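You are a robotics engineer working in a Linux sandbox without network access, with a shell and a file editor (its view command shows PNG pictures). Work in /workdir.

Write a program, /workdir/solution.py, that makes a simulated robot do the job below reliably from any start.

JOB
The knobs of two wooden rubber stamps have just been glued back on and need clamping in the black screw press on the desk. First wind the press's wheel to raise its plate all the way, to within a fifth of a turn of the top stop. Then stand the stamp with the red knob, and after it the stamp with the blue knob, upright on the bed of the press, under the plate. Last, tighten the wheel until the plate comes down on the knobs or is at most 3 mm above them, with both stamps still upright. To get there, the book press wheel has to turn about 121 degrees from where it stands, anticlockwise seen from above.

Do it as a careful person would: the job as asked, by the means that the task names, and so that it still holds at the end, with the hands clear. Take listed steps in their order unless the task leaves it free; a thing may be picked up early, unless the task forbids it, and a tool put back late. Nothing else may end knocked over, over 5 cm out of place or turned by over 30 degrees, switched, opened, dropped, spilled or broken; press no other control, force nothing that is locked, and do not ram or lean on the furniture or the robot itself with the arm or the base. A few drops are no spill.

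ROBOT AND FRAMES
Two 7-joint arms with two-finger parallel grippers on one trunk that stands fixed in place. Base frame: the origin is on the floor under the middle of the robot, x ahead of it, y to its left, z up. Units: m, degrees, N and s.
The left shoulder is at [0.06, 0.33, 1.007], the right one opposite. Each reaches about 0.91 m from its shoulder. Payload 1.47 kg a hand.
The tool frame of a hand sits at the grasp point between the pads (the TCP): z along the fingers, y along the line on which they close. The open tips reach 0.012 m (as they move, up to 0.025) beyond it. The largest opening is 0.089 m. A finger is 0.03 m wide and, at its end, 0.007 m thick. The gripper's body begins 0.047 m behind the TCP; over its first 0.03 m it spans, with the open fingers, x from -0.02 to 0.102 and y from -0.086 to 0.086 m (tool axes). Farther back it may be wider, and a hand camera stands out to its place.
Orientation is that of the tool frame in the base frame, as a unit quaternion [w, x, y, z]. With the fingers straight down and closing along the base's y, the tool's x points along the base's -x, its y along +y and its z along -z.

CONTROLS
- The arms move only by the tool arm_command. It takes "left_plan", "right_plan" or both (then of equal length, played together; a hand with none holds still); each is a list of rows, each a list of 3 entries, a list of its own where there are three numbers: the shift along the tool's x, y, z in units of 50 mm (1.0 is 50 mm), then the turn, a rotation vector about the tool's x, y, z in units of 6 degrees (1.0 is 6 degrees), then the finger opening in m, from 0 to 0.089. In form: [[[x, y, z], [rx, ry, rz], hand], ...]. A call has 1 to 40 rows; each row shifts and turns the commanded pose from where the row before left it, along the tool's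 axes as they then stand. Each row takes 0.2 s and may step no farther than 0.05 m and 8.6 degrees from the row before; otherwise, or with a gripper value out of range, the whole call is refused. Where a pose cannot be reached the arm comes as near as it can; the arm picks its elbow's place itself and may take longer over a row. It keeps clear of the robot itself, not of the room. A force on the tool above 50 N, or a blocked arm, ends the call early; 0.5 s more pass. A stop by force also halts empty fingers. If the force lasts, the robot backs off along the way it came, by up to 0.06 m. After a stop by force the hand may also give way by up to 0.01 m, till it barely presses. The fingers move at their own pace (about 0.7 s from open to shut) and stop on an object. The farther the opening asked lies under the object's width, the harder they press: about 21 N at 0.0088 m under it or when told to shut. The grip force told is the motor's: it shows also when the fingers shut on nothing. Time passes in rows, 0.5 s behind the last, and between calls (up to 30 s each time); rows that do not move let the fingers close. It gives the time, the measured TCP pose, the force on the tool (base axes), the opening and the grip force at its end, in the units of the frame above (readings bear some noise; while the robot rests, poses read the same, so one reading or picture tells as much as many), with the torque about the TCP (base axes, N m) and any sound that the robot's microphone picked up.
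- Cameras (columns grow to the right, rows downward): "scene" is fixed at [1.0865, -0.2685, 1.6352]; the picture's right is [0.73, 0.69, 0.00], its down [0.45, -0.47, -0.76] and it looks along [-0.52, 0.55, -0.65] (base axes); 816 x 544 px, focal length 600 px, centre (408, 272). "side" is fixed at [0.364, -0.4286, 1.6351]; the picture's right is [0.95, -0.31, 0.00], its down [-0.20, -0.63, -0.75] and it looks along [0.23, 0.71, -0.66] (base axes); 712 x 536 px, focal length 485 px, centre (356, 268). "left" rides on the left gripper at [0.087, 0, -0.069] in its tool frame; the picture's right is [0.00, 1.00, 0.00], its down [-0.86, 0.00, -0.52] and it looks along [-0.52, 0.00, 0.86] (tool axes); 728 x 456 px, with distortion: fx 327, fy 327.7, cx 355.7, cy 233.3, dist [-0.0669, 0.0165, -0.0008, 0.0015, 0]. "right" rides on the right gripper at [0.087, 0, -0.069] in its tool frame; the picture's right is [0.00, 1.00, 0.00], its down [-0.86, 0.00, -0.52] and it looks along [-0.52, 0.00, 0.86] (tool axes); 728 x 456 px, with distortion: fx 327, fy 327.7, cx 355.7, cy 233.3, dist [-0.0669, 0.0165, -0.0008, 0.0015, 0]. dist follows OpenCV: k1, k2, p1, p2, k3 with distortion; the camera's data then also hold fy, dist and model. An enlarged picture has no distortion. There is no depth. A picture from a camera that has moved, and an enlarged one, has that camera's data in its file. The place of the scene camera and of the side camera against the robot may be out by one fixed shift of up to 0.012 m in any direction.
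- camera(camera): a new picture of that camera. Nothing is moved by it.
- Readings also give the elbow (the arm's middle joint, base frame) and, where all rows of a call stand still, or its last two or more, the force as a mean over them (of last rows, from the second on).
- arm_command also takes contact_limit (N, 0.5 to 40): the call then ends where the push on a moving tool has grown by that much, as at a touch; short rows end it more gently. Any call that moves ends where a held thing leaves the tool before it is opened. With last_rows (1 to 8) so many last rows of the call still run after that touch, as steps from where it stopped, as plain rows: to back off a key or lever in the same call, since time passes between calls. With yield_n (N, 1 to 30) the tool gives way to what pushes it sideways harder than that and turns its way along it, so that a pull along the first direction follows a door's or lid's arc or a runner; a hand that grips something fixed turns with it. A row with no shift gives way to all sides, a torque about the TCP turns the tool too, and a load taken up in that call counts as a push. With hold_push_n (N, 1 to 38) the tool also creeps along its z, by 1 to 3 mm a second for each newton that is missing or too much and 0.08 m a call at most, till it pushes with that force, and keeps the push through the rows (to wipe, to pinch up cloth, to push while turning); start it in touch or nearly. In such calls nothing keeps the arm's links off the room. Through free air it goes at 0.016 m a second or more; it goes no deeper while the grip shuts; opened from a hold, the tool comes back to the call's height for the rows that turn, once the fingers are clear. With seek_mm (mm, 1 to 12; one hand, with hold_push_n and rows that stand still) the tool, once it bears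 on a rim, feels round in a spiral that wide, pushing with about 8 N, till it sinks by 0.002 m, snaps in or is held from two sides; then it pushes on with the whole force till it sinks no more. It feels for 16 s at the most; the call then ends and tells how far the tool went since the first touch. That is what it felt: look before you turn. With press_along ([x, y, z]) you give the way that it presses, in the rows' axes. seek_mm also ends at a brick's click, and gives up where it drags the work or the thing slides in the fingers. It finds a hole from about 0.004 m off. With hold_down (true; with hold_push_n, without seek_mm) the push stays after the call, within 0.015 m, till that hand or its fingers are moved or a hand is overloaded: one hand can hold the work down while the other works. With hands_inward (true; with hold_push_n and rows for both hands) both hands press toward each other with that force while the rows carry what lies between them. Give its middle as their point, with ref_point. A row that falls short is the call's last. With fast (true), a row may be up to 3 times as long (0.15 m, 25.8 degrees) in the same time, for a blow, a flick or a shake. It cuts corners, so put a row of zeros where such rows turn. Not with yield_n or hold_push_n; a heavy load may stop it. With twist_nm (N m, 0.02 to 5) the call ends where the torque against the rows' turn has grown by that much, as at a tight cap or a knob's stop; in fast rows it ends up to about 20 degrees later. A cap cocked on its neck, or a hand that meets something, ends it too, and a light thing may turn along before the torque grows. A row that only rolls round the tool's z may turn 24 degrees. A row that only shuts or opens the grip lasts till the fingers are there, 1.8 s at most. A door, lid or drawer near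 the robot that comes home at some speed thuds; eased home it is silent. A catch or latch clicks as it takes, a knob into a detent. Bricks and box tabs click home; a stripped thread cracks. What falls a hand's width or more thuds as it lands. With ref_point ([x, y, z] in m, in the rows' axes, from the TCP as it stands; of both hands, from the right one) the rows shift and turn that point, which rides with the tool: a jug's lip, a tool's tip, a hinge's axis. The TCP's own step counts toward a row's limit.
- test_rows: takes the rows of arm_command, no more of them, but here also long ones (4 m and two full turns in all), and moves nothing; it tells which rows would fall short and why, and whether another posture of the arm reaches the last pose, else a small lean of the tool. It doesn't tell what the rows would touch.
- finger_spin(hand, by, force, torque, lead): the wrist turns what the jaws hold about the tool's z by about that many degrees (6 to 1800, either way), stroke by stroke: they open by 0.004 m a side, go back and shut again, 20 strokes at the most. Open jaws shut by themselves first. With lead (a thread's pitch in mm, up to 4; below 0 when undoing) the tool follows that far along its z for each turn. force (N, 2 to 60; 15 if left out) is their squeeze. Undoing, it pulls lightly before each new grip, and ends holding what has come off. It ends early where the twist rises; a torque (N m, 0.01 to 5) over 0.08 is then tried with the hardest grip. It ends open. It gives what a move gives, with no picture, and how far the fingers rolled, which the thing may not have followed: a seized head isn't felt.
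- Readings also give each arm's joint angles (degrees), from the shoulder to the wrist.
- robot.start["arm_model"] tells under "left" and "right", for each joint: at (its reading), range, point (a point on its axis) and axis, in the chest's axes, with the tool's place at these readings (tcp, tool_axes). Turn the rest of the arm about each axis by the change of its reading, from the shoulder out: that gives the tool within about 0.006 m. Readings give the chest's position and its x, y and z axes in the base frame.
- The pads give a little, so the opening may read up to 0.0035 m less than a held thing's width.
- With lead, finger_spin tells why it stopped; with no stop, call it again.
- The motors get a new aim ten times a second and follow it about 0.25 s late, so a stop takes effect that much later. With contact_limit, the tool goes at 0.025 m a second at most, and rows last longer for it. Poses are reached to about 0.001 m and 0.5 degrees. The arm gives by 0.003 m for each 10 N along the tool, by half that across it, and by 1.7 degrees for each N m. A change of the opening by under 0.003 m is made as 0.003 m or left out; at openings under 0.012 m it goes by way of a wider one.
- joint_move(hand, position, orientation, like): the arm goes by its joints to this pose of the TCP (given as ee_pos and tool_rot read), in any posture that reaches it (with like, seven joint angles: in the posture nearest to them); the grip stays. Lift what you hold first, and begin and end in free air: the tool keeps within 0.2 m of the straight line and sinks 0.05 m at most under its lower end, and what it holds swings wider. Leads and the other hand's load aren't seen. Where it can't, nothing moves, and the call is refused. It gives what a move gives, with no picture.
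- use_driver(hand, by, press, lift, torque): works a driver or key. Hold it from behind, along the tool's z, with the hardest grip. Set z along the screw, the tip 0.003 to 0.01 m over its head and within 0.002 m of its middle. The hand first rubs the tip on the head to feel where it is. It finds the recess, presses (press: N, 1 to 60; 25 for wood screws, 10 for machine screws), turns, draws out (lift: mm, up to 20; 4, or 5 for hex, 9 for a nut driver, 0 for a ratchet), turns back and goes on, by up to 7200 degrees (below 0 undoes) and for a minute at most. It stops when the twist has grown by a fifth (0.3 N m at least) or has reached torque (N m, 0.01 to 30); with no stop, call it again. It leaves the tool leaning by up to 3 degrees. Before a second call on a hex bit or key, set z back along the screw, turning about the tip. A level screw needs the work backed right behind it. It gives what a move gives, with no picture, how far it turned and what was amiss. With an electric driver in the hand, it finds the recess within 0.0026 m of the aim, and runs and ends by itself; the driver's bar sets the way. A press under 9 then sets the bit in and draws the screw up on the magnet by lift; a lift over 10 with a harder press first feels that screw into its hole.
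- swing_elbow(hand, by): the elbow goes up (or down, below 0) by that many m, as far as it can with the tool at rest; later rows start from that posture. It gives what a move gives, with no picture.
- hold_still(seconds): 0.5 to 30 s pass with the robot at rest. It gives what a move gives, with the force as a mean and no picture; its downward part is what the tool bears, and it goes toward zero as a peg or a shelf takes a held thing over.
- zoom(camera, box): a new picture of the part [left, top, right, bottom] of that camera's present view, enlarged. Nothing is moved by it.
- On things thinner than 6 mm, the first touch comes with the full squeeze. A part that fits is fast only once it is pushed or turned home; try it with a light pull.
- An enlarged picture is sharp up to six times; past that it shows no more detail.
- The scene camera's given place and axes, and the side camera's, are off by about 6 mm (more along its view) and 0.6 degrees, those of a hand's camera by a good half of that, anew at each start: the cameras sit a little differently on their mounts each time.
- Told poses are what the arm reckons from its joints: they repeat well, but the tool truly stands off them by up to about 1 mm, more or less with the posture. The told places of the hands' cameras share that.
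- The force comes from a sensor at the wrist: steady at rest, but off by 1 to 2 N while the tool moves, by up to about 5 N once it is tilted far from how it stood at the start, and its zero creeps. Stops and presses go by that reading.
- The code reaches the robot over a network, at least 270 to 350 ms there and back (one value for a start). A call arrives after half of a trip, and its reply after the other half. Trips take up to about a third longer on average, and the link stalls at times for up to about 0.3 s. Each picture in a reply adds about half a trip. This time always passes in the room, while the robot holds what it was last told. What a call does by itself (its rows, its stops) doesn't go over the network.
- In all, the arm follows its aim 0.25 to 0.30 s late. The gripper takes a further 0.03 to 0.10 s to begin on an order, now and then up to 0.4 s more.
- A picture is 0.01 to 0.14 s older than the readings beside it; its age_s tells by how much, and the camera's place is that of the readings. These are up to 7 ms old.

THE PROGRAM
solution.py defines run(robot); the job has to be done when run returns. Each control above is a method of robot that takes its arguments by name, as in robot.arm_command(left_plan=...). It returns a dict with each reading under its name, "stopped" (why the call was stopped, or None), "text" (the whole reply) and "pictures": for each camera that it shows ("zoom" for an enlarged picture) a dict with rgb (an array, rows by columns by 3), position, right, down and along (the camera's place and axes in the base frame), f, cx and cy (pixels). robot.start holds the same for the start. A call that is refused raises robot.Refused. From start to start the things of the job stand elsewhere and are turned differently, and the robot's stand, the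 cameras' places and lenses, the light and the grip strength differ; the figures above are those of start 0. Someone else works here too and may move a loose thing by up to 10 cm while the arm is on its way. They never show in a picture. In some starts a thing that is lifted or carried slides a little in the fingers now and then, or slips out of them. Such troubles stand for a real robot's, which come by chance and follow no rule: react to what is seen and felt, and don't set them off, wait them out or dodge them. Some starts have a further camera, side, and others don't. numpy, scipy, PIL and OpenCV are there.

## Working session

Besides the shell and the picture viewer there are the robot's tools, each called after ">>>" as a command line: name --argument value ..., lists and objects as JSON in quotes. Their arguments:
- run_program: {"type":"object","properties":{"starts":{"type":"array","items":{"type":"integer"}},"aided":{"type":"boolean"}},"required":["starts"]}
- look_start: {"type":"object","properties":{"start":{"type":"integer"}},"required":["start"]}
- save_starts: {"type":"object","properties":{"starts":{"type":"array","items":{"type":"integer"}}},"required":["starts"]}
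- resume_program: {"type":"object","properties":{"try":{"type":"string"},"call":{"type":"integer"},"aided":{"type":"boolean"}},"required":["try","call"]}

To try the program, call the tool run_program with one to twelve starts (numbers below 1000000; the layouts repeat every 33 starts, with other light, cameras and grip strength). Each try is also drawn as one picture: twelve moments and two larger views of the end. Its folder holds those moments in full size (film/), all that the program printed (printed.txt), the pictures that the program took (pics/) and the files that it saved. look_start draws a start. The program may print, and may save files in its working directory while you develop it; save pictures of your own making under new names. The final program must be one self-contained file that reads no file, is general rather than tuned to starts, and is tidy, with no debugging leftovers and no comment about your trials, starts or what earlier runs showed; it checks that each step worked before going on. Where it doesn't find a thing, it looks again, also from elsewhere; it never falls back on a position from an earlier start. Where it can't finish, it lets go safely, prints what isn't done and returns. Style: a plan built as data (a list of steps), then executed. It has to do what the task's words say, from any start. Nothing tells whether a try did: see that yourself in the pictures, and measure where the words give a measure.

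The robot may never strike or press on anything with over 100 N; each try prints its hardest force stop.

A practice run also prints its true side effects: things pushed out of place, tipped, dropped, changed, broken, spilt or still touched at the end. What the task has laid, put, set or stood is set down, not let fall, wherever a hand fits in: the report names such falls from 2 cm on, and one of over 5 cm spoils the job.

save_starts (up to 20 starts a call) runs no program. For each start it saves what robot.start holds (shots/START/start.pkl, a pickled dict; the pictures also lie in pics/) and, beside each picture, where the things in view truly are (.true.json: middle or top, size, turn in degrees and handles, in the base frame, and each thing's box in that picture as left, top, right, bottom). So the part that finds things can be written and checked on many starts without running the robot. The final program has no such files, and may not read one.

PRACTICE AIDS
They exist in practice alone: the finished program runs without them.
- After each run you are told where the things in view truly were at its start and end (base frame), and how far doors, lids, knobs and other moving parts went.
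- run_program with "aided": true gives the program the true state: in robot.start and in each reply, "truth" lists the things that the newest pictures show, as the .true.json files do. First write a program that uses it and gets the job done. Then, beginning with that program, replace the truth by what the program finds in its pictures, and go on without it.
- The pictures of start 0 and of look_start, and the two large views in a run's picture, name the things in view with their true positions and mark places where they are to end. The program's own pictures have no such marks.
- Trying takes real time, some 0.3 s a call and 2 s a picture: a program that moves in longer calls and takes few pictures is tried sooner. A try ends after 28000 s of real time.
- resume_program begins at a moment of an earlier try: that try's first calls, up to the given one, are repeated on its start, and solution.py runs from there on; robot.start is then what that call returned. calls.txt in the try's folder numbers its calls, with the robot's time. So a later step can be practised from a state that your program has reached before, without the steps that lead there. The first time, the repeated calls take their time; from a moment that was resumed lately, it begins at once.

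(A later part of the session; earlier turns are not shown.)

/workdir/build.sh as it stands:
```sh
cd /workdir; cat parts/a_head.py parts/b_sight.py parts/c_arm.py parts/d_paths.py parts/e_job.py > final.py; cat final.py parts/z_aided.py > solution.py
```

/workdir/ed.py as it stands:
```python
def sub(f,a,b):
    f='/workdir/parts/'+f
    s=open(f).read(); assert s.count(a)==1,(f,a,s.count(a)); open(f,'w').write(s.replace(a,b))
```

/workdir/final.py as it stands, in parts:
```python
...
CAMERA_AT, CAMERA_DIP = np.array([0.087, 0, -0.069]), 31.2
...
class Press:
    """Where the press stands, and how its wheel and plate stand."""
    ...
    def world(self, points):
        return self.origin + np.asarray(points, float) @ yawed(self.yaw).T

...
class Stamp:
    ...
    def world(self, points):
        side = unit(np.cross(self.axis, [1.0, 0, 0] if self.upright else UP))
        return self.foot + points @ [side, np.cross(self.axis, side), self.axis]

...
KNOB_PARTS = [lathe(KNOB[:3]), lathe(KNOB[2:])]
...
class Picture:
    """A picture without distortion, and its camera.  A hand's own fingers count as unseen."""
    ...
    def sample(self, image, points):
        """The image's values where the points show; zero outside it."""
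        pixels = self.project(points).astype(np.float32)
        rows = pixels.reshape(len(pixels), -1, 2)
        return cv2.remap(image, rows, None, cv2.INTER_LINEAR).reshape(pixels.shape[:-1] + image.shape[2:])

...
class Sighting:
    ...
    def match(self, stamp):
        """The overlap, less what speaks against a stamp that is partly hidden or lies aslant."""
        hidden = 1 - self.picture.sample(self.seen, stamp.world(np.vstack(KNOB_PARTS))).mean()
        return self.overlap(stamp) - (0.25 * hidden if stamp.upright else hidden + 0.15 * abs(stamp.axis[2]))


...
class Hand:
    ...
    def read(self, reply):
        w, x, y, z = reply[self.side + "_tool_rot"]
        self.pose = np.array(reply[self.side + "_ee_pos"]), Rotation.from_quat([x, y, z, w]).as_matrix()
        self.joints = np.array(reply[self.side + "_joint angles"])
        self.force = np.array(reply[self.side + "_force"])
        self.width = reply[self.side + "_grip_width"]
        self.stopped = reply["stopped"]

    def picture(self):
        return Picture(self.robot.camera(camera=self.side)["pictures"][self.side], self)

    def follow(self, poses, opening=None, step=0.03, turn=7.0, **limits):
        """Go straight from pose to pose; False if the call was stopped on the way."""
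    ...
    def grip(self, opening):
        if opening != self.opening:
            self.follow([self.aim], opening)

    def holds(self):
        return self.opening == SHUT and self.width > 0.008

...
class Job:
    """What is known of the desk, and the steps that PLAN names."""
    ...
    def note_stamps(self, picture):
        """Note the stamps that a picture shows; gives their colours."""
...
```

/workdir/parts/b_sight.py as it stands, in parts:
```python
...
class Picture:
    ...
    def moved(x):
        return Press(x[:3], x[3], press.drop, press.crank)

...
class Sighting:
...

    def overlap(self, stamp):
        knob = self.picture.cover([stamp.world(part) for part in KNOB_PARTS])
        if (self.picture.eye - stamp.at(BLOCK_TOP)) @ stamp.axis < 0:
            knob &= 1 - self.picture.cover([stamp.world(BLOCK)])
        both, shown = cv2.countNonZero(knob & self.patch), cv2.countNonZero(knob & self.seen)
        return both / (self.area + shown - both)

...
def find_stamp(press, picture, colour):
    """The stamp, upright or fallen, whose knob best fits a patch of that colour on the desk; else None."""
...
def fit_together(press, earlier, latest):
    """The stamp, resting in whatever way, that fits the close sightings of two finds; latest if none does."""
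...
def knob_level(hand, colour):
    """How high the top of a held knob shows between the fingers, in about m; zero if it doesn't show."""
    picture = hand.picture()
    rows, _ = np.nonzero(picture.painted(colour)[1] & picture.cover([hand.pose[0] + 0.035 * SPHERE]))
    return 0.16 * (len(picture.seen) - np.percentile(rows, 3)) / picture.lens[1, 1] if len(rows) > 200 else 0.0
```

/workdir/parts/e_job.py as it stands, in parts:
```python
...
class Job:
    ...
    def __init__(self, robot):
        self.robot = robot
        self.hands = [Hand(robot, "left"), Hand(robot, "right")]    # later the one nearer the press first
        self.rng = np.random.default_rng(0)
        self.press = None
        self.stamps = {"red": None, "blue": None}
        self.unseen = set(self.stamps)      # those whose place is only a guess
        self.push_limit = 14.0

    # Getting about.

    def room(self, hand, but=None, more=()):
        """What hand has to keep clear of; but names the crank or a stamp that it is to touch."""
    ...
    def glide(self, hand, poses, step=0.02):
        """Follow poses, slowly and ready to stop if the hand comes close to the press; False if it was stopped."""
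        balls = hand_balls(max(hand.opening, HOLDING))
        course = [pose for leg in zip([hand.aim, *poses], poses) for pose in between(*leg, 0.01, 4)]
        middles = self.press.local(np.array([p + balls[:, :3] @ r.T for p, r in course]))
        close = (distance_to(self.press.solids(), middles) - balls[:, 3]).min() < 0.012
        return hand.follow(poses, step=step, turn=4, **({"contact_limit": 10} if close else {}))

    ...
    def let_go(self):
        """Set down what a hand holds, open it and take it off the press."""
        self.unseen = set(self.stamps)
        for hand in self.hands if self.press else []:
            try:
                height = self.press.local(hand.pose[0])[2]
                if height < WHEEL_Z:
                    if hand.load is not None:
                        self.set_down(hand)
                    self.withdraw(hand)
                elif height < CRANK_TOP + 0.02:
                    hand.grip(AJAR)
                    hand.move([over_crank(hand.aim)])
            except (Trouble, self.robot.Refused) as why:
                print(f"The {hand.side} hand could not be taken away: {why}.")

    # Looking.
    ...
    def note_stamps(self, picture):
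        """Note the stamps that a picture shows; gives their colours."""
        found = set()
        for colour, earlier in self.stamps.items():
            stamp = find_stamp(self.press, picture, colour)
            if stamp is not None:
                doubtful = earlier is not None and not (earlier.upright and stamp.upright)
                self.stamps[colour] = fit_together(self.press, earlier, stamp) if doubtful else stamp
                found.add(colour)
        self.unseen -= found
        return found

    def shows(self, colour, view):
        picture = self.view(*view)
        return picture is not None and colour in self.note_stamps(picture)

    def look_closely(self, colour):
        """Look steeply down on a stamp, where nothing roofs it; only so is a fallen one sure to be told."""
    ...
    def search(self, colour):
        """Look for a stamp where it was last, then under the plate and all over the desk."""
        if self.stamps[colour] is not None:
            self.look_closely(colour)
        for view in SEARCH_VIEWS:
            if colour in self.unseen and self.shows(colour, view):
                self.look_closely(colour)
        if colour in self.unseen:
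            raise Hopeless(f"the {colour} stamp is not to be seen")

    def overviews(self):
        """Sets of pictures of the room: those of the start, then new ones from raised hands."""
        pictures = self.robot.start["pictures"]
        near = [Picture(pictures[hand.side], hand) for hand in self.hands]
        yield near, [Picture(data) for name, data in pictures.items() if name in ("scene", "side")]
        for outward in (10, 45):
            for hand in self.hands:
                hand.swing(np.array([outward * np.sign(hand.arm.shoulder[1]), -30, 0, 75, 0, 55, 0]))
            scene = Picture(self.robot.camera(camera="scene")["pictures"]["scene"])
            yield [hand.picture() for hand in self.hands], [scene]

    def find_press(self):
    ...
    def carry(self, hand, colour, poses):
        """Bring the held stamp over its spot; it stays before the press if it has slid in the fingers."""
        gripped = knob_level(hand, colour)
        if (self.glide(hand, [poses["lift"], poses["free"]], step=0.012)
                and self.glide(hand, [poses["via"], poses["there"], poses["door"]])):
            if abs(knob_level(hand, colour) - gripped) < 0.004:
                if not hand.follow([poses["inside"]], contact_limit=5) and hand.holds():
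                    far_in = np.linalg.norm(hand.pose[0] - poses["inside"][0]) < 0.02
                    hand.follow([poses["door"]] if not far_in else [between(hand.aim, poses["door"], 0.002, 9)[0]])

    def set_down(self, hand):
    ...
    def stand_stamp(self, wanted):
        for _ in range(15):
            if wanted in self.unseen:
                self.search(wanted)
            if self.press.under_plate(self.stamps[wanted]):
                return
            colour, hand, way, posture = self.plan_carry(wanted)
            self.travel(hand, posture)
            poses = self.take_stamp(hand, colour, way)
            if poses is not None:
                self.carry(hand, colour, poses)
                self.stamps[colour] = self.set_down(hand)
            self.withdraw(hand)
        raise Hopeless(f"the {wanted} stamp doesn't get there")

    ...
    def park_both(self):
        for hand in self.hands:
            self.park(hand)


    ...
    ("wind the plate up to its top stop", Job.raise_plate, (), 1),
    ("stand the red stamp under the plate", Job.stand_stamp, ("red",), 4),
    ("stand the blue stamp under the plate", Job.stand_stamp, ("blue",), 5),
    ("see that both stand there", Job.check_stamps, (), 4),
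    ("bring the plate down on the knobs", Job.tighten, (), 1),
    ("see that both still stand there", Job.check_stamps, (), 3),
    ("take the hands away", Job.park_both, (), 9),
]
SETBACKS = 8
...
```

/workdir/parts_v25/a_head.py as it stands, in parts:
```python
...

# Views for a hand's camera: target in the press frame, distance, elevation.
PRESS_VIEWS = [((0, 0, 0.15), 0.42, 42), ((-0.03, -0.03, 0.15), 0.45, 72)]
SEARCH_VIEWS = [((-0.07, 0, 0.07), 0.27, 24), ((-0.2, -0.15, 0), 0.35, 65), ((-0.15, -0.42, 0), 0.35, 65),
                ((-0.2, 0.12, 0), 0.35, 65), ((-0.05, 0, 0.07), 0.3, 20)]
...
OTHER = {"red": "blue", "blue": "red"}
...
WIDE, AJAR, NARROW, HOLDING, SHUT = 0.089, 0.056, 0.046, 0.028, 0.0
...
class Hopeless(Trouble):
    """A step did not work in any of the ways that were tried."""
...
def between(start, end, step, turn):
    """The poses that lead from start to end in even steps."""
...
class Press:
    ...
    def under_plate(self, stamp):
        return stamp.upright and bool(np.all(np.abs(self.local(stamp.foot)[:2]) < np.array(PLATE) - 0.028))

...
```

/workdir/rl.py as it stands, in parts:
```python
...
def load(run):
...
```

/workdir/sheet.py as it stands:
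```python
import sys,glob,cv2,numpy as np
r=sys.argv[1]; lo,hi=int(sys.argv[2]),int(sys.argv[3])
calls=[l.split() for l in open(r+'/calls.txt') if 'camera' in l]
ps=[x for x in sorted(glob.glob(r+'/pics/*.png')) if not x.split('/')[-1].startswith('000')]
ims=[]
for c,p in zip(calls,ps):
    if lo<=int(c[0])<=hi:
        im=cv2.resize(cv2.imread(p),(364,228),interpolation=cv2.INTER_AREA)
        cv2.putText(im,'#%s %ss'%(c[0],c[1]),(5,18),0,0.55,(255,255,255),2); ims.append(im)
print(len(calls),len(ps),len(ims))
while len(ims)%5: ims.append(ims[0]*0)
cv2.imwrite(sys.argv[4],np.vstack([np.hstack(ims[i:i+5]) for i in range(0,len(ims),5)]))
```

```bash
cd /workdir && cat > probe.py <<'EOF'
def run(robot):
    s = robot.start
    print({k: s.get(k) for k in ("time_s", "left_ee_pos", "left_tool_rot", "left_force", "left_grip_width", "stopped")})
    print(s.get("text", "")[-300:])
    for c in ("scene", "left"):
        r = robot.camera(camera=c)
        for t in r.get("truth", []):
            if "stamp" in t["name"]:
                print(c, t["name"], t["centre"], t.get("tilt"))
EOF
cp probe.py solution.py
```

```text
(no output)
```

>>> resume_program --try "runs/027_start214" --call 94 --aided true

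```text
start 214: the program ran to its end; ended at 173 s after 2 calls; force stops 0; side effects: stamp sold tipped; stamp paid tipped; picture: runs/029_start214/film.png
truly, at the start (base frame, m): book press wheel middle [0.786, 0.315, 1.046], turned to 140.5 degrees (shut 0.0, open 1425.0); sold stamp middle [0.625, -0.075, 0.8], turned 35.0 degrees; paid stamp middle [0.548, 0.122, 0.8], turned 20.0 degrees
truly, at the end (base frame, m): book press wheel middle [0.79, 0.304, 1.046], turned to 0.0 degrees (shut 0.0, open 1425.0); sold stamp middle [0.656, 0.193, 0.794], turned -41.0 degrees; paid stamp middle [0.527, 0.182, 0.775], turned 20.0 degrees; book press platen middle [0.79, 0.31, 0.893], slid to 0.0 (shut 0.0, open 0.099); expired library card middle [0.912, -0.01, 0.793], turned 90.0 degrees; top low filing cabinet drawer middle [0.691, 0.19, 0.488], slid to 0.0 (shut 0.0, open 0.465); expired fuel card middle [0.946, -0.01, 0.793], turned 90.0 degrees; backup disc middle [0.974, -0.01, 0.825], turned 90.0 degrees; shredding rack middle [0.966, -0.01, 0.773], turned -90.0 degrees
truly, parts that move: book press wheel turns from 0 (shut) to 1425 (open) degrees: 140.5 at the start, -0 to 140.5 on the way, 0 at the end; book press platen slides from 0 (shut) to 99 (open) mm: 9.8 at the start, 0 to 9.8 on the way, 0 at the end; top low filing cabinet drawer slides from 0 (shut) to 465 (open) mm: 0 at the start, 0 to 0 on the way, 0 at the end; typewriter q key slides from 0 (shut) to 5 (open) mm: -0 at the start, -0 to -0 on the way, -0 at the end; typewriter a key slides from 0 (shut) to 5 (open) mm: -0 at the start, -0 to -0 on the way, -0 at the end; typewriter w key slides from 0 (shut) to 5 (open) mm: -0 at the start, -0 to -0 on the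 way, -0 at the end; typewriter z key slides from 0 (shut) to 5 (open) mm: -0 at the start, -0 to -0 on the way, -0 at the end; typewriter s key slides from 0 (shut) to 5 (open) mm: -0 at the start, -0 to -0 on the way, -0 at the end
{'time_s': 171.7, 'left_ee_pos': [0.6617, 0.2436, 0.8515], 'left_tool_rot': [0.173, 0.758, -0.223, 0.587], 'left_force': [-0.5, 0.4, -0.4], 'left_grip_width': 0.0, 'stopped': 'stopped in row 17 (left hand): the held thing left the tool; the commanded pose is now the measured one'}
: [-0.0379, -0.305, 1.2871]
left joints allow a turn about the tool's z of: [230.0, -320.0]
chest position: [0.0001, 0.0001, 1.0069]
chest axes: [[1.0, 0.0, 0.0], [0.0, 1.0, 0.0], [0.0, 0.0, 1.0]]
stopped in row 17 (left hand): the held thing left the tool; the commanded pose is now the measured one
scene sold stamp [0.656, 0.193, 0.794] 135
scene paid stamp [0.527, 0.182, 0.775] 91
left sold stamp [0.656, 0.193, 0.794] 135
left paid stamp [0.527, 0.182, 0.775] 91
```

>>> resume_program --try "runs/027_start214" --call 93 --aided true

```text
start 214: the program ran to its end; ended at 169 s after 2 calls; force stops 0; side effects: stamp sold is still touched; picture: runs/030_start214/film.png
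truly, at the start (base frame, m): book press wheel middle [0.786, 0.315, 1.046], turned to 140.5 degrees (shut 0.0, open 1425.0); sold stamp middle [0.625, -0.075, 0.8], turned 35.0 degrees; paid stamp middle [0.548, 0.122, 0.8], turned 20.0 degrees
truly, at the end (base frame, m): book press wheel middle [0.79, 0.304, 1.046], turned to 0.0 degrees (shut 0.0, open 1425.0); sold stamp middle [0.625, -0.073, 0.822], turned 35.0 degrees; paid stamp middle [0.549, 0.122, 0.8], turned 19.0 degrees; typewriter z key middle [0.704, -0.286, 0.802], slid to -0.0 (shut 0.0, open 0.005); typewriter a key middle [0.73, -0.277, 0.81], slid to -0.0 (shut 0.0, open 0.005); typewriter q key middle [0.756, -0.268, 0.818], slid to -0.0 (shut 0.0, open 0.005); typewriter s key middle [0.73, -0.3, 0.81], slid to -0.0 (shut 0.0, open 0.005); typewriter x key middle [0.704, -0.309, 0.802], slid to -0.0 (shut 0.0, open 0.005); typewriter w key middle [0.756, -0.291, 0.818], slid to -0.0 (shut 0.0, open 0.005); typewriter d key middle [0.73, -0.324, 0.81], slid to -0.0 (shut 0.0, open 0.005); typewriter c key middle [0.704, -0.333, 0.802], slid to -0.0 (shut 0.0, open 0.005); typewriter e key middle [0.756, -0.315, 0.818], slid to -0.0 (shut 0.0, open 0.005); expired library card middle [0.912, -0.01, 0.793], turned 90.0 degrees; typewriter f key middle [0.73, -0.347, 0.81], slid to -0.0 (shut 0.0, open 0.005); typewriter r key middle [0.756, -0.338, 0.818], slid to -0.0 (shut 0.0, open 0.005); typewriter v key middle [0.704, -0.356, 0.802], slid to -0.0 (shut 0.0, open 0.005)
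truly, parts that move: book press wheel turns from 0 (shut) to 1425 (open) degrees: 140.5 at the start, -0 to 140.5 on the way, 0 at the end; book press platen slides from 0 (shut) to 99 (open) mm: 9.8 at the start, 0 to 9.8 on the way, 0 at the end; top low filing cabinet drawer slides from 0 (shut) to 465 (open) mm: 0 at the start, 0 to 0 on the way, 0 at the end; typewriter q key slides from 0 (shut) to 5 (open) mm: -0 at the start, -0 to -0 on the way, -0 at the end; typewriter a key slides from 0 (shut) to 5 (open) mm: -0 at the start, -0 to -0 on the way, -0 at the end; typewriter w key slides from 0 (shut) to 5 (open) mm: -0 at the start, -0 to -0 on the way, -0 at the end; typewriter z key slides from 0 (shut) to 5 (open) mm: -0 at the start, -0 to -0 on the way, -0 at the end; typewriter s key slides from 0 (shut) to 5 (open) mm: -0 at the start, -0 to -0 on the way, -0 at the end
{'time_s': 167.5, 'left_ee_pos': [0.6222, -0.0631, 0.8513], 'left_tool_rot': [0.337, 0.66, -0.438, 0.508], 'left_force': [-0.4, -0.1, -0.7], 'left_grip_width': 0.0277, 'stopped': None}
right_gripper_force: 0.1
right_joint angles: [-14.2, -30.0, -0.1, 75.1, -0.6, 104.9, -130.1]
right_elbow: [-0.0379, -0.305, 1.2871]
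left joints allow a turn about the tool's z of: [280.0, -360.0]
chest position: [0.0001, 0.0001, 1.0069]
chest axes: [[1.0, 0.0, 0.0], [0.0, 1.0, 0.0], [0.0, 0.0, 1.0]]
scene sold stamp [0.625, -0.073, 0.822] 1
scene paid stamp [0.549, 0.122, 0.8] 0
left sold stamp [0.625, -0.073, 0.822] 1
left paid stamp [0.549, 0.122, 0.8] 0
```

```bash
cd /workdir && python3 sheet.py runs/027_start214 0 92 view/b.png; ls runs/027_start214/pics | head -8; ls runs/029_start214 runs/029_start214/film; cat runs/029_start214/calls.txt | tail -5; grep -E 'STAMP|WAY ways' runs/028_start214/log.txt | head -30 | cut -c1-330
```

```text
72 72 14
000_left.json
000_left.png
000_right.json
000_right.png
000_scene.json
000_scene.png
000_side.json
000_side.png
runs/029_start214:
calls.txt
film
film.png
pics
printed.txt
solution.py

runs/029_start214/film:
00_0s.png
01_12s.png
02_30s.png
03_42s.png
04_62s.png
05_75s.png
06_92s.png
07_105s.png
08_127s.png
09_142s.png
10_172s.png
11_173s.png
92 165.6 s camera
93 167.5 s arm_command
94 171.7 s arm_command
95 171.9 s camera
96 172.4 s camera
  STAMP red (array([-0.176, -0.369,  0.   ]), array([0., 0., 1.])) ('true', [0.625, -0.075, 0.8], 0, 'err [-0.7  8.9 -3.4]')
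  STAMP blue (array([-0.247, -0.175,  0.   ]), array([0., 0., 1.])) ('true', [0.548, 0.122, 0.8], 0, 'err [ 2.2  5.  -3.4]')
  STAMP red (array([-0.177, -0.383,  0.   ]), array([0., 0., 1.])) ('true', [0.625, -0.075, 0.8], 0, 'err [-1.9 -5.1 -3.4]')
  STAMP blue (array([-0.251, -0.186,  0.   ]), array([0., 0., 1.])) ('true', [0.548, 0.122, 0.8], 0, 'err [-1.5 -6.1 -3.4]')
  STAMP red (array([-0.168, -0.391,  0.   ]), array([0., 0., 1.])) ('true', [0.625, -0.075, 0.8], 0, 'err [  6.9 -12.4  -3.4]')
  STAMP blue (array([-0.245, -0.188,  0.   ]), array([0., 0., 1.])) ('true', [0.548, 0.122, 0.8], 0, 'err [ 4.4 -8.  -3.4]')
  STAMP red (array([-0.168, -0.384,  0.   ]), array([0., 0., 1.])) ('true', [0.625, -0.075, 0.8], 0, 'err [ 6.8 -5.1 -3.4]')
  STAMP blue (array([-0.242, -0.183,  0.   ]), array([0., 0., 1.])) ('true', [0.548, 0.122, 0.8], 0, 'err [ 7.3 -2.3 -3.4]')
  STAMP red (array([-0.167, -0.386,  0.   ]), array([0., 0., 1.])) ('true', [0.625, -0.075, 0.8], 0, 'err [ 4.2  1.6 -0.4]')
  STAMP blue None ('true', [0.548, 0.122, 0.8], 0, '')
  STAMP red (array([-0.167, -0.385,  0.   ]), array([0., 0., 1.])) ('true', [0.625, -0.075, 0.8], 0, 'err [ 3.8  2.3 -0.4]')
  STAMP blue None ('true', [0.548, 0.122, 0.8], 0, '')
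  WAY ways_to_touch  0.1s ({'tcp': [0.569, 0.373, 0.885]}, array([ 36.,   6., -40., 132.,   6.,  27.,   1.]))
  STAMP red None ('true', [0.625, -0.075, 0.8], 0, '')
  STAMP blue (array([-0.246, -0.191,  0.   ]), array([0., 0., 1.])) ('true', [0.548, 0.122, 0.8], 0, 'err [-0.1 -1.  -0.4]')
  WAY ways_into_press [0.01] 1.7s None
  WAY ways_into_press [0.036] 0.6s ({'grasp': [0.94, 0.0, -0.341], 'azimuth': 3.266, 'end': [0.0, 0.0, 1.0], 'spot': [-0.079, 0.052, 0.026], 'height': 0.036, 'hold': [0.0, 0.0, 0.011], 'via': [-0.18, -0.219, 0.0]}, array([ 30.,  64.,  46.,  84.,  57., -82., -56.]))
  STAMP red (array([-0.171, -0.384,  0.   ]), array([0., 0., 1.])) ('true', [0.625, -0.075, 0.8], 0, 'err [-0.1  2.1  0.2]')
  STAMP blue None ('true', [0.548, 0.122, 0.8], 0, '')
  STAMP red (array([-0.171, -0.385,  0.   ]), array([0., 0., 1.])) ('true', [0.625, -0.075, 0.8], 0, 'err [0.2 1.9 0.2]')
  STAMP blue None ('true', [0.548, 0.122, 0.8], 0, '')
  STAMP red (array([-0.081,  0.051,  0.026]), array([0., 0., 1.])) ('true', [0.712, 0.361, 0.826], 0, 'err [-2.9  2.9  0.2]')
  STAMP blue None ('true', [0.548, 0.122, 0.8], 0, '')
  WAY ways_into_press [0.01] 0.4s ({'grasp': [0.966, 0.0, -0.257], 'azimuth': 25.978, 'end': [0.0, 0.0, 1.0], 'spot': [-0.078, -0.059, 0.026], 'height': 0.01, 'hold': [0.0, 0.0, 0.011], 'via': [-0.209, -0.116, 0.0]}, array([   2.,   23.,   54.,  135., -101.,   87.,  146.]))
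  STAMP red (array([-0.085,  0.051,  0.026]), array([0., 0., 1.])) ('true', [0.712, 0.361, 0.826], 0, 'err [-6.9  2.3  0.2]')
  STAMP blue (array([-0.247, -0.187,  0.   ]), array([0., 0., 1.])) ('true', [0.548, 0.122, 0.8], 0, 'err [-1.2  1.   0.2]')
  STAMP red (array([-0.084,  0.051,  0.026]), array([0., 0., 1.])) ('true', [0.712, 0.361, 0.826], 0, 'err [-5.8  2.3  0.2]')
  STAMP blue (array([-0.246, -0.188,  0.   ]), array([0., 0., 1.])) ('true', [0.548, 0.122, 0.8], 0, 'err [-0.6  0.8  0.2]')
  STAMP red (array([-0.081,  0.051,  0.026]), array([0., 0., 1.])) ('true', [0.712, 0.361, 0.826], 0, 'err [-2.6  2.9  0.2]')
  STAMP blue (array([-0.079, -0.059,  0.026]), array([0., 0., 1.])) ('true', [0.714, 0.251, 0.826], 0, 'err [-0.8  2.9  0.2]')
```

View /workdir/view/b.png

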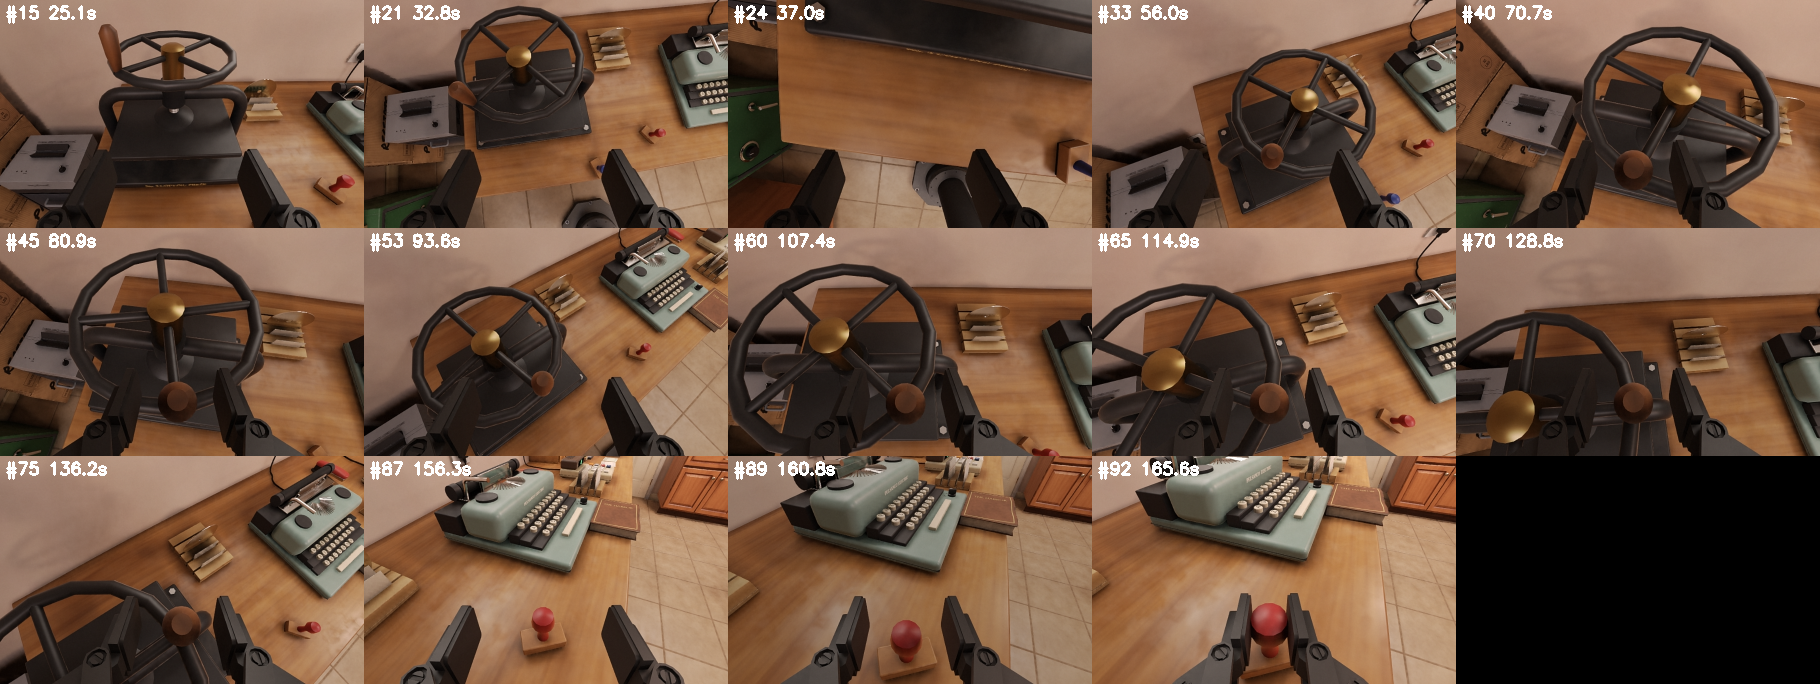

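```bash
cd /workdir && cp final.py solution.py && cat runs/027_start214/pics/000_left.json | head -c 900; echo; ls runs/027_start214/pics | sed -n 9,16p; cat runs/027_start214/pics/$(ls runs/027_start214/pics | sed -n 9p) | head -c 900
cat > replay.py <<'EOF'
import sys,json,glob,cv2,numpy as np
from final import *
np.set_printoptions(precision=3,suppress=True)
r=sys.argv[1]; press=Press([float(v) for v in sys.argv[2].split(',')],0)
class H: camera_shift=np.zeros(3); width=0.089
def pic(p):
    d=json.load(open(p[:-4]+'.json')); d['rgb']=cv2.imread(p)[...,::-1].copy()
    if 'left' in p[-9:] or 'right' in p[-9:]:
        A=np.array([d['right'],d['down'],d['along']]).T
        c,s=np.cos(np.radians(CAMERA_DIP)),np.sin(np.radians(CAMERA_DIP))
        T=A@np.array([[0,1,0],[-c,0,-s],[-s,0,c]]); h=H(); h.pose=(np.array(d['position'])-T@CAMERA_AT,T)
        return Picture(d,h)
    return Picture(d)
ps=[r+'/pics/000_%s.png'%n for n in('scene','side','left','right')]+[x for x in sorted(glob.glob(r+'/pics/*.png')) if '/000' not in x][:3]
class J: stamps={'red':None,'blue':None}; unseen=set()
J.press=press
for p in ps:
    try: P=pic(p)
    except FileNotFoundError: continue
    f=Job.note_stamps(J,P)
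    print(p.split('/')[-1],f,{c:s and (s.foot,s.axis,round(s.sightings[-1].match(s),2)) for c,s in J.stamps.items()})
EOF
python3 replay.py runs/027_start214 0.79,0.31,0.76; python3 replay.py runs/027_start214 0.792,0.312,0.757
```

```text
{"position": [0.2047, 0.2614, 1.3555], "right": [-0.0026, 1.0, -0.0028], "down": [0.8563, 0.0037, 0.5165], "along": [0.5165, -0.0011, -0.8563], "f": 327.0, "cx": 355.7, "cy": 233.3, "fy": 327.7, "dist": [-0.0669, 0.0165, -0.0008, 0.0015, 0], "model": "radial", "age_s": 0.082}
019_left.json
019_left.png
026_left.json
026_left.png
030_left.json
030_left.png
042_left.json
042_left.png
{"position": [0.4911, 0.3129, 1.1768], "right": [-0.0261, -0.9996, 0.0005], "down": [-0.6991, 0.0179, -0.7148], "along": [0.7146, -0.019, -0.6993], "f": 327.0, "cx": 355.7, "cy": 233.3, "fy": 327.7, "dist": [-0.0669, 0.0165, -0.0008, 0.0015, 0], "model": "radial", "age_s": 0.079}000_scene.png {'blue', 'red'} {'red': (array([ 0.622, -0.07 ,  0.76 ]), array([0., 0., 1.]), np.float64(0.9)), 'blue': (array([0.549, 0.124, 0.76 ]), array([0., 0., 1.]), np.float64(0.95))}
000_side.png {'blue', 'red'} {'red': (array([ 0.625, -0.081,  0.76 ]), array([0., 0., 1.]), np.float64(0.94)), 'blue': (array([0.549, 0.114, 0.76 ]), array([0., 0., 1.]), np.float64(0.89))}
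000_left.png {'blue', 'red'} {'red': (array([ 0.629, -0.085,  0.76 ]), array([0., 0., 1.]), np.float64(0.93)), 'blue': (array([0.55 , 0.115, 0.76 ]), array([0., 0., 1.]), np.float64(0.96))}
000_right.png {'blue', 'red'} {'red': (array([ 0.629, -0.08 ,  0.76 ]), array([0., 0., 1.]), np.float64(0.76)), 'blue': (array([0.553, 0.118, 0.76 ]), array([0., 0., 1.]), np.float64(0.92))}
019_left.png {'red'} {'red': (array([ 0.629, -0.073,  0.76 ]), array([0., 0., 1.]), np.float64(0.8)), 'blue': (array([0.553, 0.118, 0.76 ]), array([0., 0., 1.]), np.float64(0.92))}
026_left.png {'red'} {'red': (array([ 0.628, -0.073,  0.76 ]), array([0., 0., 1.]), np.float64(0.92)), 'blue': (array([0.553, 0.118, 0.76 ]), array([0., 0., 1.]), np.float64(0.92))}
030_left.png {'blue'} {'red': (array([ 0.628, -0.073,  0.76 ]), array([0., 0., 1.]), np.float64(0.92)), 'blue': (array([0.548, 0.122, 0.76 ]), array([0., 0., 1.]), np.float64(0.73))}
000_scene.png {'red', 'blue'} {'red': (array([ 0.624, -0.066,  0.757]), array([0., 0., 1.]), np.float64(0.9)), 'blue': (array([0.55 , 0.127, 0.757]), array([0., 0., 1.]), np.float64(0.95))}
000_side.png {'red', 'blue'} {'red': (array([ 0.623, -0.08 ,  0.757]), array([0., 0., 1.]), np.float64(0.95)), 'blue': (array([0.548, 0.117, 0.757]), array([0., 0., 1.]), np.float64(0.9))}
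000_left.png {'red', 'blue'} {'red': (array([ 0.632, -0.087,  0.757]), array([0., 0., 1.]), np.float64(0.93)), 'blue': (array([0.552, 0.114, 0.757]), array([0., 0., 1.]), np.float64(0.97))}
000_right.png {'red', 'blue'} {'red': (array([ 0.632, -0.08 ,  0.757]), array([0., 0., 1.]), np.float64(0.78)), 'blue': (array([0.555, 0.12 , 0.757]), array([0., 0., 1.]), np.float64(0.91))}
019_left.png {'red'} {'red': (array([ 0.63 , -0.076,  0.757]), array([0., 0., 1.]), np.float64(0.81)), 'blue': (array([0.555, 0.12 , 0.757]), array([0., 0., 1.]), np.float64(0.91))}
026_left.png {'red'} {'red': (array([ 0.629, -0.075,  0.757]), array([0., 0., 1.]), np.float64(0.92)), 'blue': (array([0.555, 0.12 , 0.757]), array([0., 0., 1.]), np.float64(0.91))}
030_left.png set() {'red': (array([ 0.629, -0.075,  0.757]), array([0., 0., 1.]), np.float64(0.92)), 'blue': (array([0.555, 0.12 , 0.757]), array([0., 0., 1.]), np.float64(0.91))}
```

```bash
cd /workdir && cat > replay2.py <<'EOF'
import sys; sys.argv=['x','runs/027_start214','0.79,0.31,0.76']
src=open('replay.py').read().split("ps=[")[0]; exec(src)
P={n:pic(r+'/pics/'+n+'.png') for n in('000_right','026_left','030_left')}
rng=np.random.default_rng(0)
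for k in range(24):
    class J: stamps={'red':None,'blue':None}; unseen=set()
    J.press=Press(np.array([.79,.31,.76])+rng.uniform(-1,1,3)*[.005,.005,.005],0)
    out=[]
    for n,p in P.items():
        f=Job.note_stamps(J,p); s=J.stamps['blue']
        if 'blue' in f and n!='000_right': out.append((n,s.foot,s.axis,round(float(s.sightings[-1].match(s)),2),round(float(1-p.sample(s.sightings[-1].seen,s.world(np.vstack(KNOB_PARTS))).mean()),2)))
    print(J.press.origin,out)
EOF
OMP_NUM_THREADS=1 python3 replay2.py
```

```text
[0.791 0.308 0.755] [('030_left', array([0.546, 0.116, 0.755]), array([0., 0., 1.]), 0.71, 0.89)]
[0.785 0.313 0.764] [('030_left', array([0.55 , 0.127, 0.764]), array([0., 0., 1.]), 0.73, 0.9)]
[0.791 0.312 0.76 ] [('030_left', array([0.548, 0.122, 0.76 ]), array([0., 0., 1.]), 0.72, 0.9)]
[0.794 0.313 0.755] [('030_left', array([0.545, 0.116, 0.755]), array([0., 0., 1.]), 0.71, 0.89)]
[0.794 0.305 0.762] []
[0.787 0.314 0.76 ] [('030_left', array([0.548, 0.122, 0.76 ]), array([0., 0., 1.]), 0.72, 0.9)]
[0.788 0.309 0.755] [('030_left', array([0.546, 0.116, 0.755]), array([0., 0., 1.]), 0.71, 0.89)]
[0.786 0.312 0.761] []
[0.791 0.309 0.765] [('030_left', array([0.55 , 0.128, 0.765]), array([0., 0., 1.]), 0.72, 0.9)]
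[0.795 0.312 0.762] [('030_left', array([0.548, 0.123, 0.762]), array([0., 0., 1.]), 0.72, 0.9)]
[0.792 0.309 0.756] [('030_left', array([0.546, 0.117, 0.756]), array([0., 0., 1.]), 0.71, 0.9)]
[0.792 0.31  0.758] [('030_left', array([0.547, 0.12 , 0.758]), array([0., 0., 1.]), 0.72, 0.9)]
[0.79  0.314 0.764] [('030_left', array([0.55 , 0.127, 0.764]), array([0., 0., 1.]), 0.72, 0.9)]
[0.789 0.311 0.758] [('030_left', array([0.547, 0.12 , 0.758]), array([0., 0., 1.]), 0.72, 0.9)]
[0.791 0.308 0.759] [('030_left', array([0.547, 0.121, 0.759]), array([0., 0., 1.]), 0.73, 0.9)]
[0.794 0.307 0.761] [('030_left', array([0.584, 0.167, 0.792]), array([-0.51 , -0.815, -0.273]), 0.63, 0.24)]
[0.786 0.313 0.763] [('030_left', array([0.549, 0.125, 0.763]), array([0., 0., 1.]), 0.72, 0.9)]
[0.787 0.314 0.756] [('030_left', array([0.546, 0.117, 0.756]), array([0., 0., 1.]), 0.71, 0.89)]
[0.788 0.307 0.76 ] []
[0.793 0.307 0.756] [('030_left', array([0.546, 0.117, 0.756]), array([0., 0., 1.]), 0.71, 0.89)]
[0.789 0.307 0.756] [('030_left', array([0.546, 0.117, 0.756]), array([0., 0., 1.]), 0.72, 0.89)]
[0.791 0.308 0.762] [('030_left', array([0.548, 0.124, 0.762]), array([0., 0., 1.]), 0.72, 0.9)]
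[0.787 0.314 0.759] [('030_left', array([0.547, 0.12 , 0.759]), array([0., 0., 1.]), 0.72, 0.9)]
[0.786 0.311 0.764] [('030_left', array([0.55 , 0.127, 0.764]), array([0., 0., 1.]), 0.72, 0.9)]
```

```bash
cd /workdir && cat > e2.py <<'EOF'
from ed import sub
sub('b_sight.py','''    def overlap(self, stamp):
''','''    def cut_off(self):
        """Whether the patch reaches the edge of what can be seen."""
        return (self.patch > cv2.erode(self.seen, None, iterations=2, borderValue=0)).any()

    def overlap(self, stamp):
''')
sub('e_job.py','''        """Note the stamps that a picture shows; gives their colours."""
        found = set()
        for colour, earlier in self.stamps.items():
            stamp = find_stamp(self.press, picture, colour)
            if stamp is not None:
                doubtful = earlier is not None and not (earlier.upright and stamp.upright)
                self.stamps[colour] = fit_together(self.press, earlier, stamp) if doubtful else stamp
                found.add(colour)
''','''        """Note the stamps that a picture shows; gives their colours.  Part of a knob doesn't prove a fall."""
        found = set()
        for colour, earlier in self.stamps.items():
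            stamp = find_stamp(self.press, picture, colour)
            if stamp is None:
                continue
            stood = earlier is None or earlier.upright
            if stood and not stamp.upright and stamp.sightings[0].cut_off():
                self.unseen.add(colour)
                continue
            plain = earlier is None or (stood and stamp.upright)
            self.stamps[colour] = stamp if plain else fit_together(self.press, earlier, stamp)
            found.add(colour)
''')
sub('e_job.py','''        """Look for a stamp where it was last, then under the plate and all over the desk."""
        if self.stamps[colour] is not None:
            self.look_closely(colour)
        for view in SEARCH_VIEWS:
            if colour in self.unseen and self.shows(colour, view):
                self.look_closely(colour)
        if colour in self.unseen:
            raise Hopeless(f"the {colour} stamp is not to be seen")
''','''        """Look for an unseen stamp where it was last, then under the plate, all over the desk and from afar."""
        if colour in self.unseen and self.stamps[colour] is not None:
            self.look_closely(colour)
        for view in SEARCH_VIEWS:
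            if colour in self.unseen and self.shows(colour, view):
                self.look_closely(colour)
        if colour in self.unseen:
            self.park_both()
            if not any(colour in self.note_stamps(picture) for picture in self.fixed_pictures()):
                raise Hopeless(f"the {colour} stamp is not to be seen")

    def find_stamps(self):
        """Look afresh at both stamps, since either may have been moved."""
        self.unseen = set(self.stamps)
        for colour in self.stamps:
            self.search(colour)

    def fixed_pictures(self):
        return [Picture(self.robot.camera(camera=name)["pictures"][name])
                for name in FIXED_CAMERAS if name in self.robot.start["pictures"]]
''')
sub('e_job.py','''if name in ("scene", "side")]''','''if name in FIXED_CAMERAS]''')
sub('e_job.py','''            scene = Picture(self.robot.camera(camera="scene")["pictures"]["scene"])
            yield [hand.picture() for hand in self.hands], [scene]
''','''            yield [hand.picture() for hand in self.hands], self.fixed_pictures()
''')
sub('a_head.py','''# Views for a hand's camera:''','''FIXED_CAMERAS = ("scene", "side")

# Views for a hand's camera:''')
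sub('e_job.py','''        """Bring the held stamp over its spot; it stays before the press if it has slid in the fingers."""
        gripped = knob_level(hand, colour)
        if (self.glide(hand, [poses["lift"], poses["free"]], step=0.012)
                and self.glide(hand, [poses["via"], poses["there"], poses["door"]])):
            if abs(knob_level(hand, colour) - gripped) < 0.004:
                if not hand.follow([poses["inside"]], contact_limit=5) and hand.holds():
                    far_in = np.linalg.norm(hand.pose[0] - poses["inside"][0]) < 0.02
                    hand.follow([poses["door"]] if not far_in else [between(hand.aim, poses["door"], 0.002, 9)[0]])
''','''        """Bring the held stamp over its spot; one that hangs upright goes no farther once it has slid."""
        gripped = knob_level(hand, colour)

        def slid():
            return abs(knob_level(hand, colour) - gripped) > 0.004

        if not self.glide(hand, [poses["lift"], poses["free"]], step=0.012) or self.stamps[colour].upright and slid():
            return
        if not self.glide(hand, [poses["via"], poses["there"], poses["door"]]) or slid():
            return
        if not hand.follow([poses["inside"]], contact_limit=5) and hand.holds():
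            far_in = np.linalg.norm(hand.pose[0] - poses["inside"][0]) < 0.02
            hand.follow([between(hand.aim, poses["door"], 0.002, 9)[0] if far_in else poses["door"]])
''')
sub('e_job.py','''            hand.grip(AJAR)
        hand.load = None
''','''            hand.grip(AJAR)
        else:
            self.unseen = set(self.stamps)      # it may have fallen against the other one
        hand.load = None
''')
sub('e_job.py','''            if wanted in self.unseen:
                self.search(wanted)
            if self.press.under_plate(self.stamps[wanted]):
''','''            for colour in (wanted, OTHER[wanted]):
                self.search(colour)
            if self.press.under_plate(self.stamps[wanted]):
''')
sub('e_job.py','''        self.unseen = set(self.stamps)
        for colour in self.stamps:
            if colour in self.unseen:
                self.search(colour)
            if not self.press.under_plate(self.stamps[colour]):
''','''        self.find_stamps()
        for colour, stamp in self.stamps.items():
            if not self.press.under_plate(stamp):
''')
sub('e_job.py','''    ("stand the red stamp under the plate", Job.stand_stamp, ("red",), 4),
    ("stand the blue stamp under the plate", Job.stand_stamp, ("blue",), 5),
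    ("see that both stand there", Job.check_stamps, (), 4),
    ("bring the plate down on the knobs", Job.tighten, (), 1),
    ("see that both still stand there", Job.check_stamps, (), 3),
    ("take the hands away", Job.park_both, (), 9),
''','''    ("find both stamps", Job.find_stamps, (), 4),
    ("stand the red stamp under the plate", Job.stand_stamp, ("red",), 5),
    ("stand the blue stamp under the plate", Job.stand_stamp, ("blue",), 6),
    ("see that both stand there", Job.check_stamps, (), 5),
    ("bring the plate down on the knobs", Job.tighten, (), 1),
    ("see that both still stand there", Job.check_stamps, (), 3),
    ("take the hands away", Job.park_both, (), 10),
''')
EOF
python3 e2.py && sh build.sh && python3 lint.py; OMP_NUM_THREADS=1 python3 replay2.py | sed -n 14,18p; cat parts/x_topple.py; cat parts/x_moved.py; cat ftest.py
```

```text
once: ['run']
search_press ['row']
[0.789 0.311 0.758] [('030_left', array([0.547, 0.12 , 0.758]), array([0., 0., 1.]), 0.72, 0.9)]
[0.791 0.308 0.759] [('030_left', array([0.547, 0.121, 0.759]), array([0., 0., 1.]), 0.73, 0.9)]
[0.794 0.307 0.761] []
[0.786 0.313 0.763] [('030_left', array([0.549, 0.125, 0.763]), array([0., 0., 1.]), 0.72, 0.9)]
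[0.787 0.314 0.756] [('030_left', array([0.546, 0.117, 0.756]), array([0., 0., 1.]), 0.71, 0.89)]

class Done(Exception): pass
_ch=Job.choices; MODE={'topple':False}
def topple_ways(job,colour,hand,a,count):
    way,dis=ways_over_desk(job.press,job.rng,job.stamps[colour],job.stamps[OTHER[colour]],hand.arm.shoulder,'stage' if MODE['kind']!='flat' else 'aside',count)
    dis=np.where(np.isfinite(dis),0.,np.inf)
    if MODE['kind']=='flat': dis=np.where(np.hypot(*(way['spot']-job.press.local(job.stamps[OTHER[colour]].foot)).T[:2])>.09,np.abs(way['spot'][:,1]-job.press.local(job.stamps[colour].foot)[1])*10,np.inf)
    way['end']=lying(heading(job.press.yaw+a+job.rng.uniform(-10,10,count))); way['spot'][:,2]=0.025; way['height'][:]=0.06
    way['spot'][:,0]=np.clip(-.2+.025*np.cos(np.radians(a)),-.225,-.181)
    if MODE['kind']=='lean': way['spot'][:,0]=-.128; way['spot'][:,2]=0.04
    if MODE['kind']=='near': way['spot'][:,0]=-.153; way['spot'][:,2]=0.035
    way['grasp']=tool_axes(0.0,job.rng.uniform(10,50,count))
    return way,dis
def ch(self,colour,hand,aside):
    if MODE['topple']: return [partial(topple_ways,self,colour,hand,MODE['a']+d) for d in (0,15,-15,30,-30,60,-60,120,180)]
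    if self.stamps[colour].upright and not aside: raise Done
    r=_ch(self,colour,hand,aside)
    return r[::-1] if MODE['free'] else r
Job.choices=ch
_sd=Job.set_down
def sd(self,hand):
    r=_sd(self,hand); MODE['free']=MODE['topple'] and MODE['kind']=='flat'; MODE['topple']=False; return r
Job.set_down=sd
def trial(job,colour,k):
    rng=np.random.default_rng(int(job.press.origin.sum()*1e6)+k); kind=['flat','near','lean','lean'][k]
    MODE.update(topple=True,a=rng.uniform(0,360) if kind=='flat' else rng.uniform(35,65)*rng.choice([1,-1]) if kind=='near' else rng.uniform(-45,45),kind=kind); print('TRIAL',colour,MODE); job.search(colour)
    try: job.stand_stamp(colour)
    except Done:
        job.unseen.add(colour); job.search(colour); t=thing(NAMES[colour]); print('RESULT',t and (t['centre'],t['tilt']))
PLAN[4:]=[('trial',trial,(c,k),4+k) for k,c in enumerate(['blue','blue','blue','blue'])]

# ---- DEV harness: the belief about a stamp is put off by up to 10 cm before each first carry; first overview is thrown away
_ss=Job.stand_stamp
_rng=np.random.default_rng()
def ss(self,c):
    if not self.press.under_plate(self.stamps[c]) and c not in LAST.setdefault('moved',set()):
        LAST['moved'].add(c)
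        for _ in range(100):
            s=Stamp(self.stamps[c].foot+_rng.uniform(0.05,0.1)*heading(_rng.uniform(0,360)))
            x,y,_z=self.press.local(s.foot); o=self.stamps[OTHER[c]]
            if -0.27<x<-0.12 and (x<-0.17 or y<-0.23) and y>-0.5 and np.linalg.norm(s.foot-o.foot)>0.07: break
        print('MOVED',c,self.press.local(self.stamps[c].foot),self.press.local(s.foot)); self.stamps[c]=s
    _ss(self,c)
for i in (4,5): PLAN[i]=(PLAN[i][0],ss,*PLAN[i][2:])
_ov=Job.overviews
def ov(self):
    g=_ov(self); next(g)
    if _rng.random()<0.5: next(g); print('SECOND')
    yield from g
Job.overviews=ov
import sys,time
from rl import *
np.set_printoptions(precision=2,suppress=True)
NM={'red':'sold stamp','blue':'paid stamp'}
def desc(st,t):
    tilt=np.degrees(np.arccos(st.axis[2]))
    return 'tilt %3.0f az %4.0f err %s'%(tilt,bearing(st.axis),(1000*(st.at(.04)-t['centre'])).round().astype(int))
for a in sys.argv[1:]:
    print(a); E=[e for e in load(a) if e['press'] and e['hand'].width>.04]
    for c in NM:
        ts=[i for i,e in enumerate(E) if NM[c] in e['truth'] and e['truth'][NM[c]]['tilt']>15]
        cur=None
        for i in ts:
            e=E[i]; t=e['truth'][NM[c]]; st=find_stamp(e['press'],Picture(e['data'],e['hand']),c)
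            if st is None: print(' ',c,e['n'],None); continue
            t0=time.process_time(); one=st
            if cur is not None and not(cur.upright and st.upright): st=fit_together(e['press'],cur,st)
            print(' ',c,e['n'],'true',t['tilt'],t['yaw'],'|',desc(one,t),'%.2f'%one.sightings[0].overlap(one),'|',desc(st,t),np.array([s.overlap(st) for s in st.sightings]),'%.1fs'%(time.process_time()-t0),flush=True)
            cur=st
```

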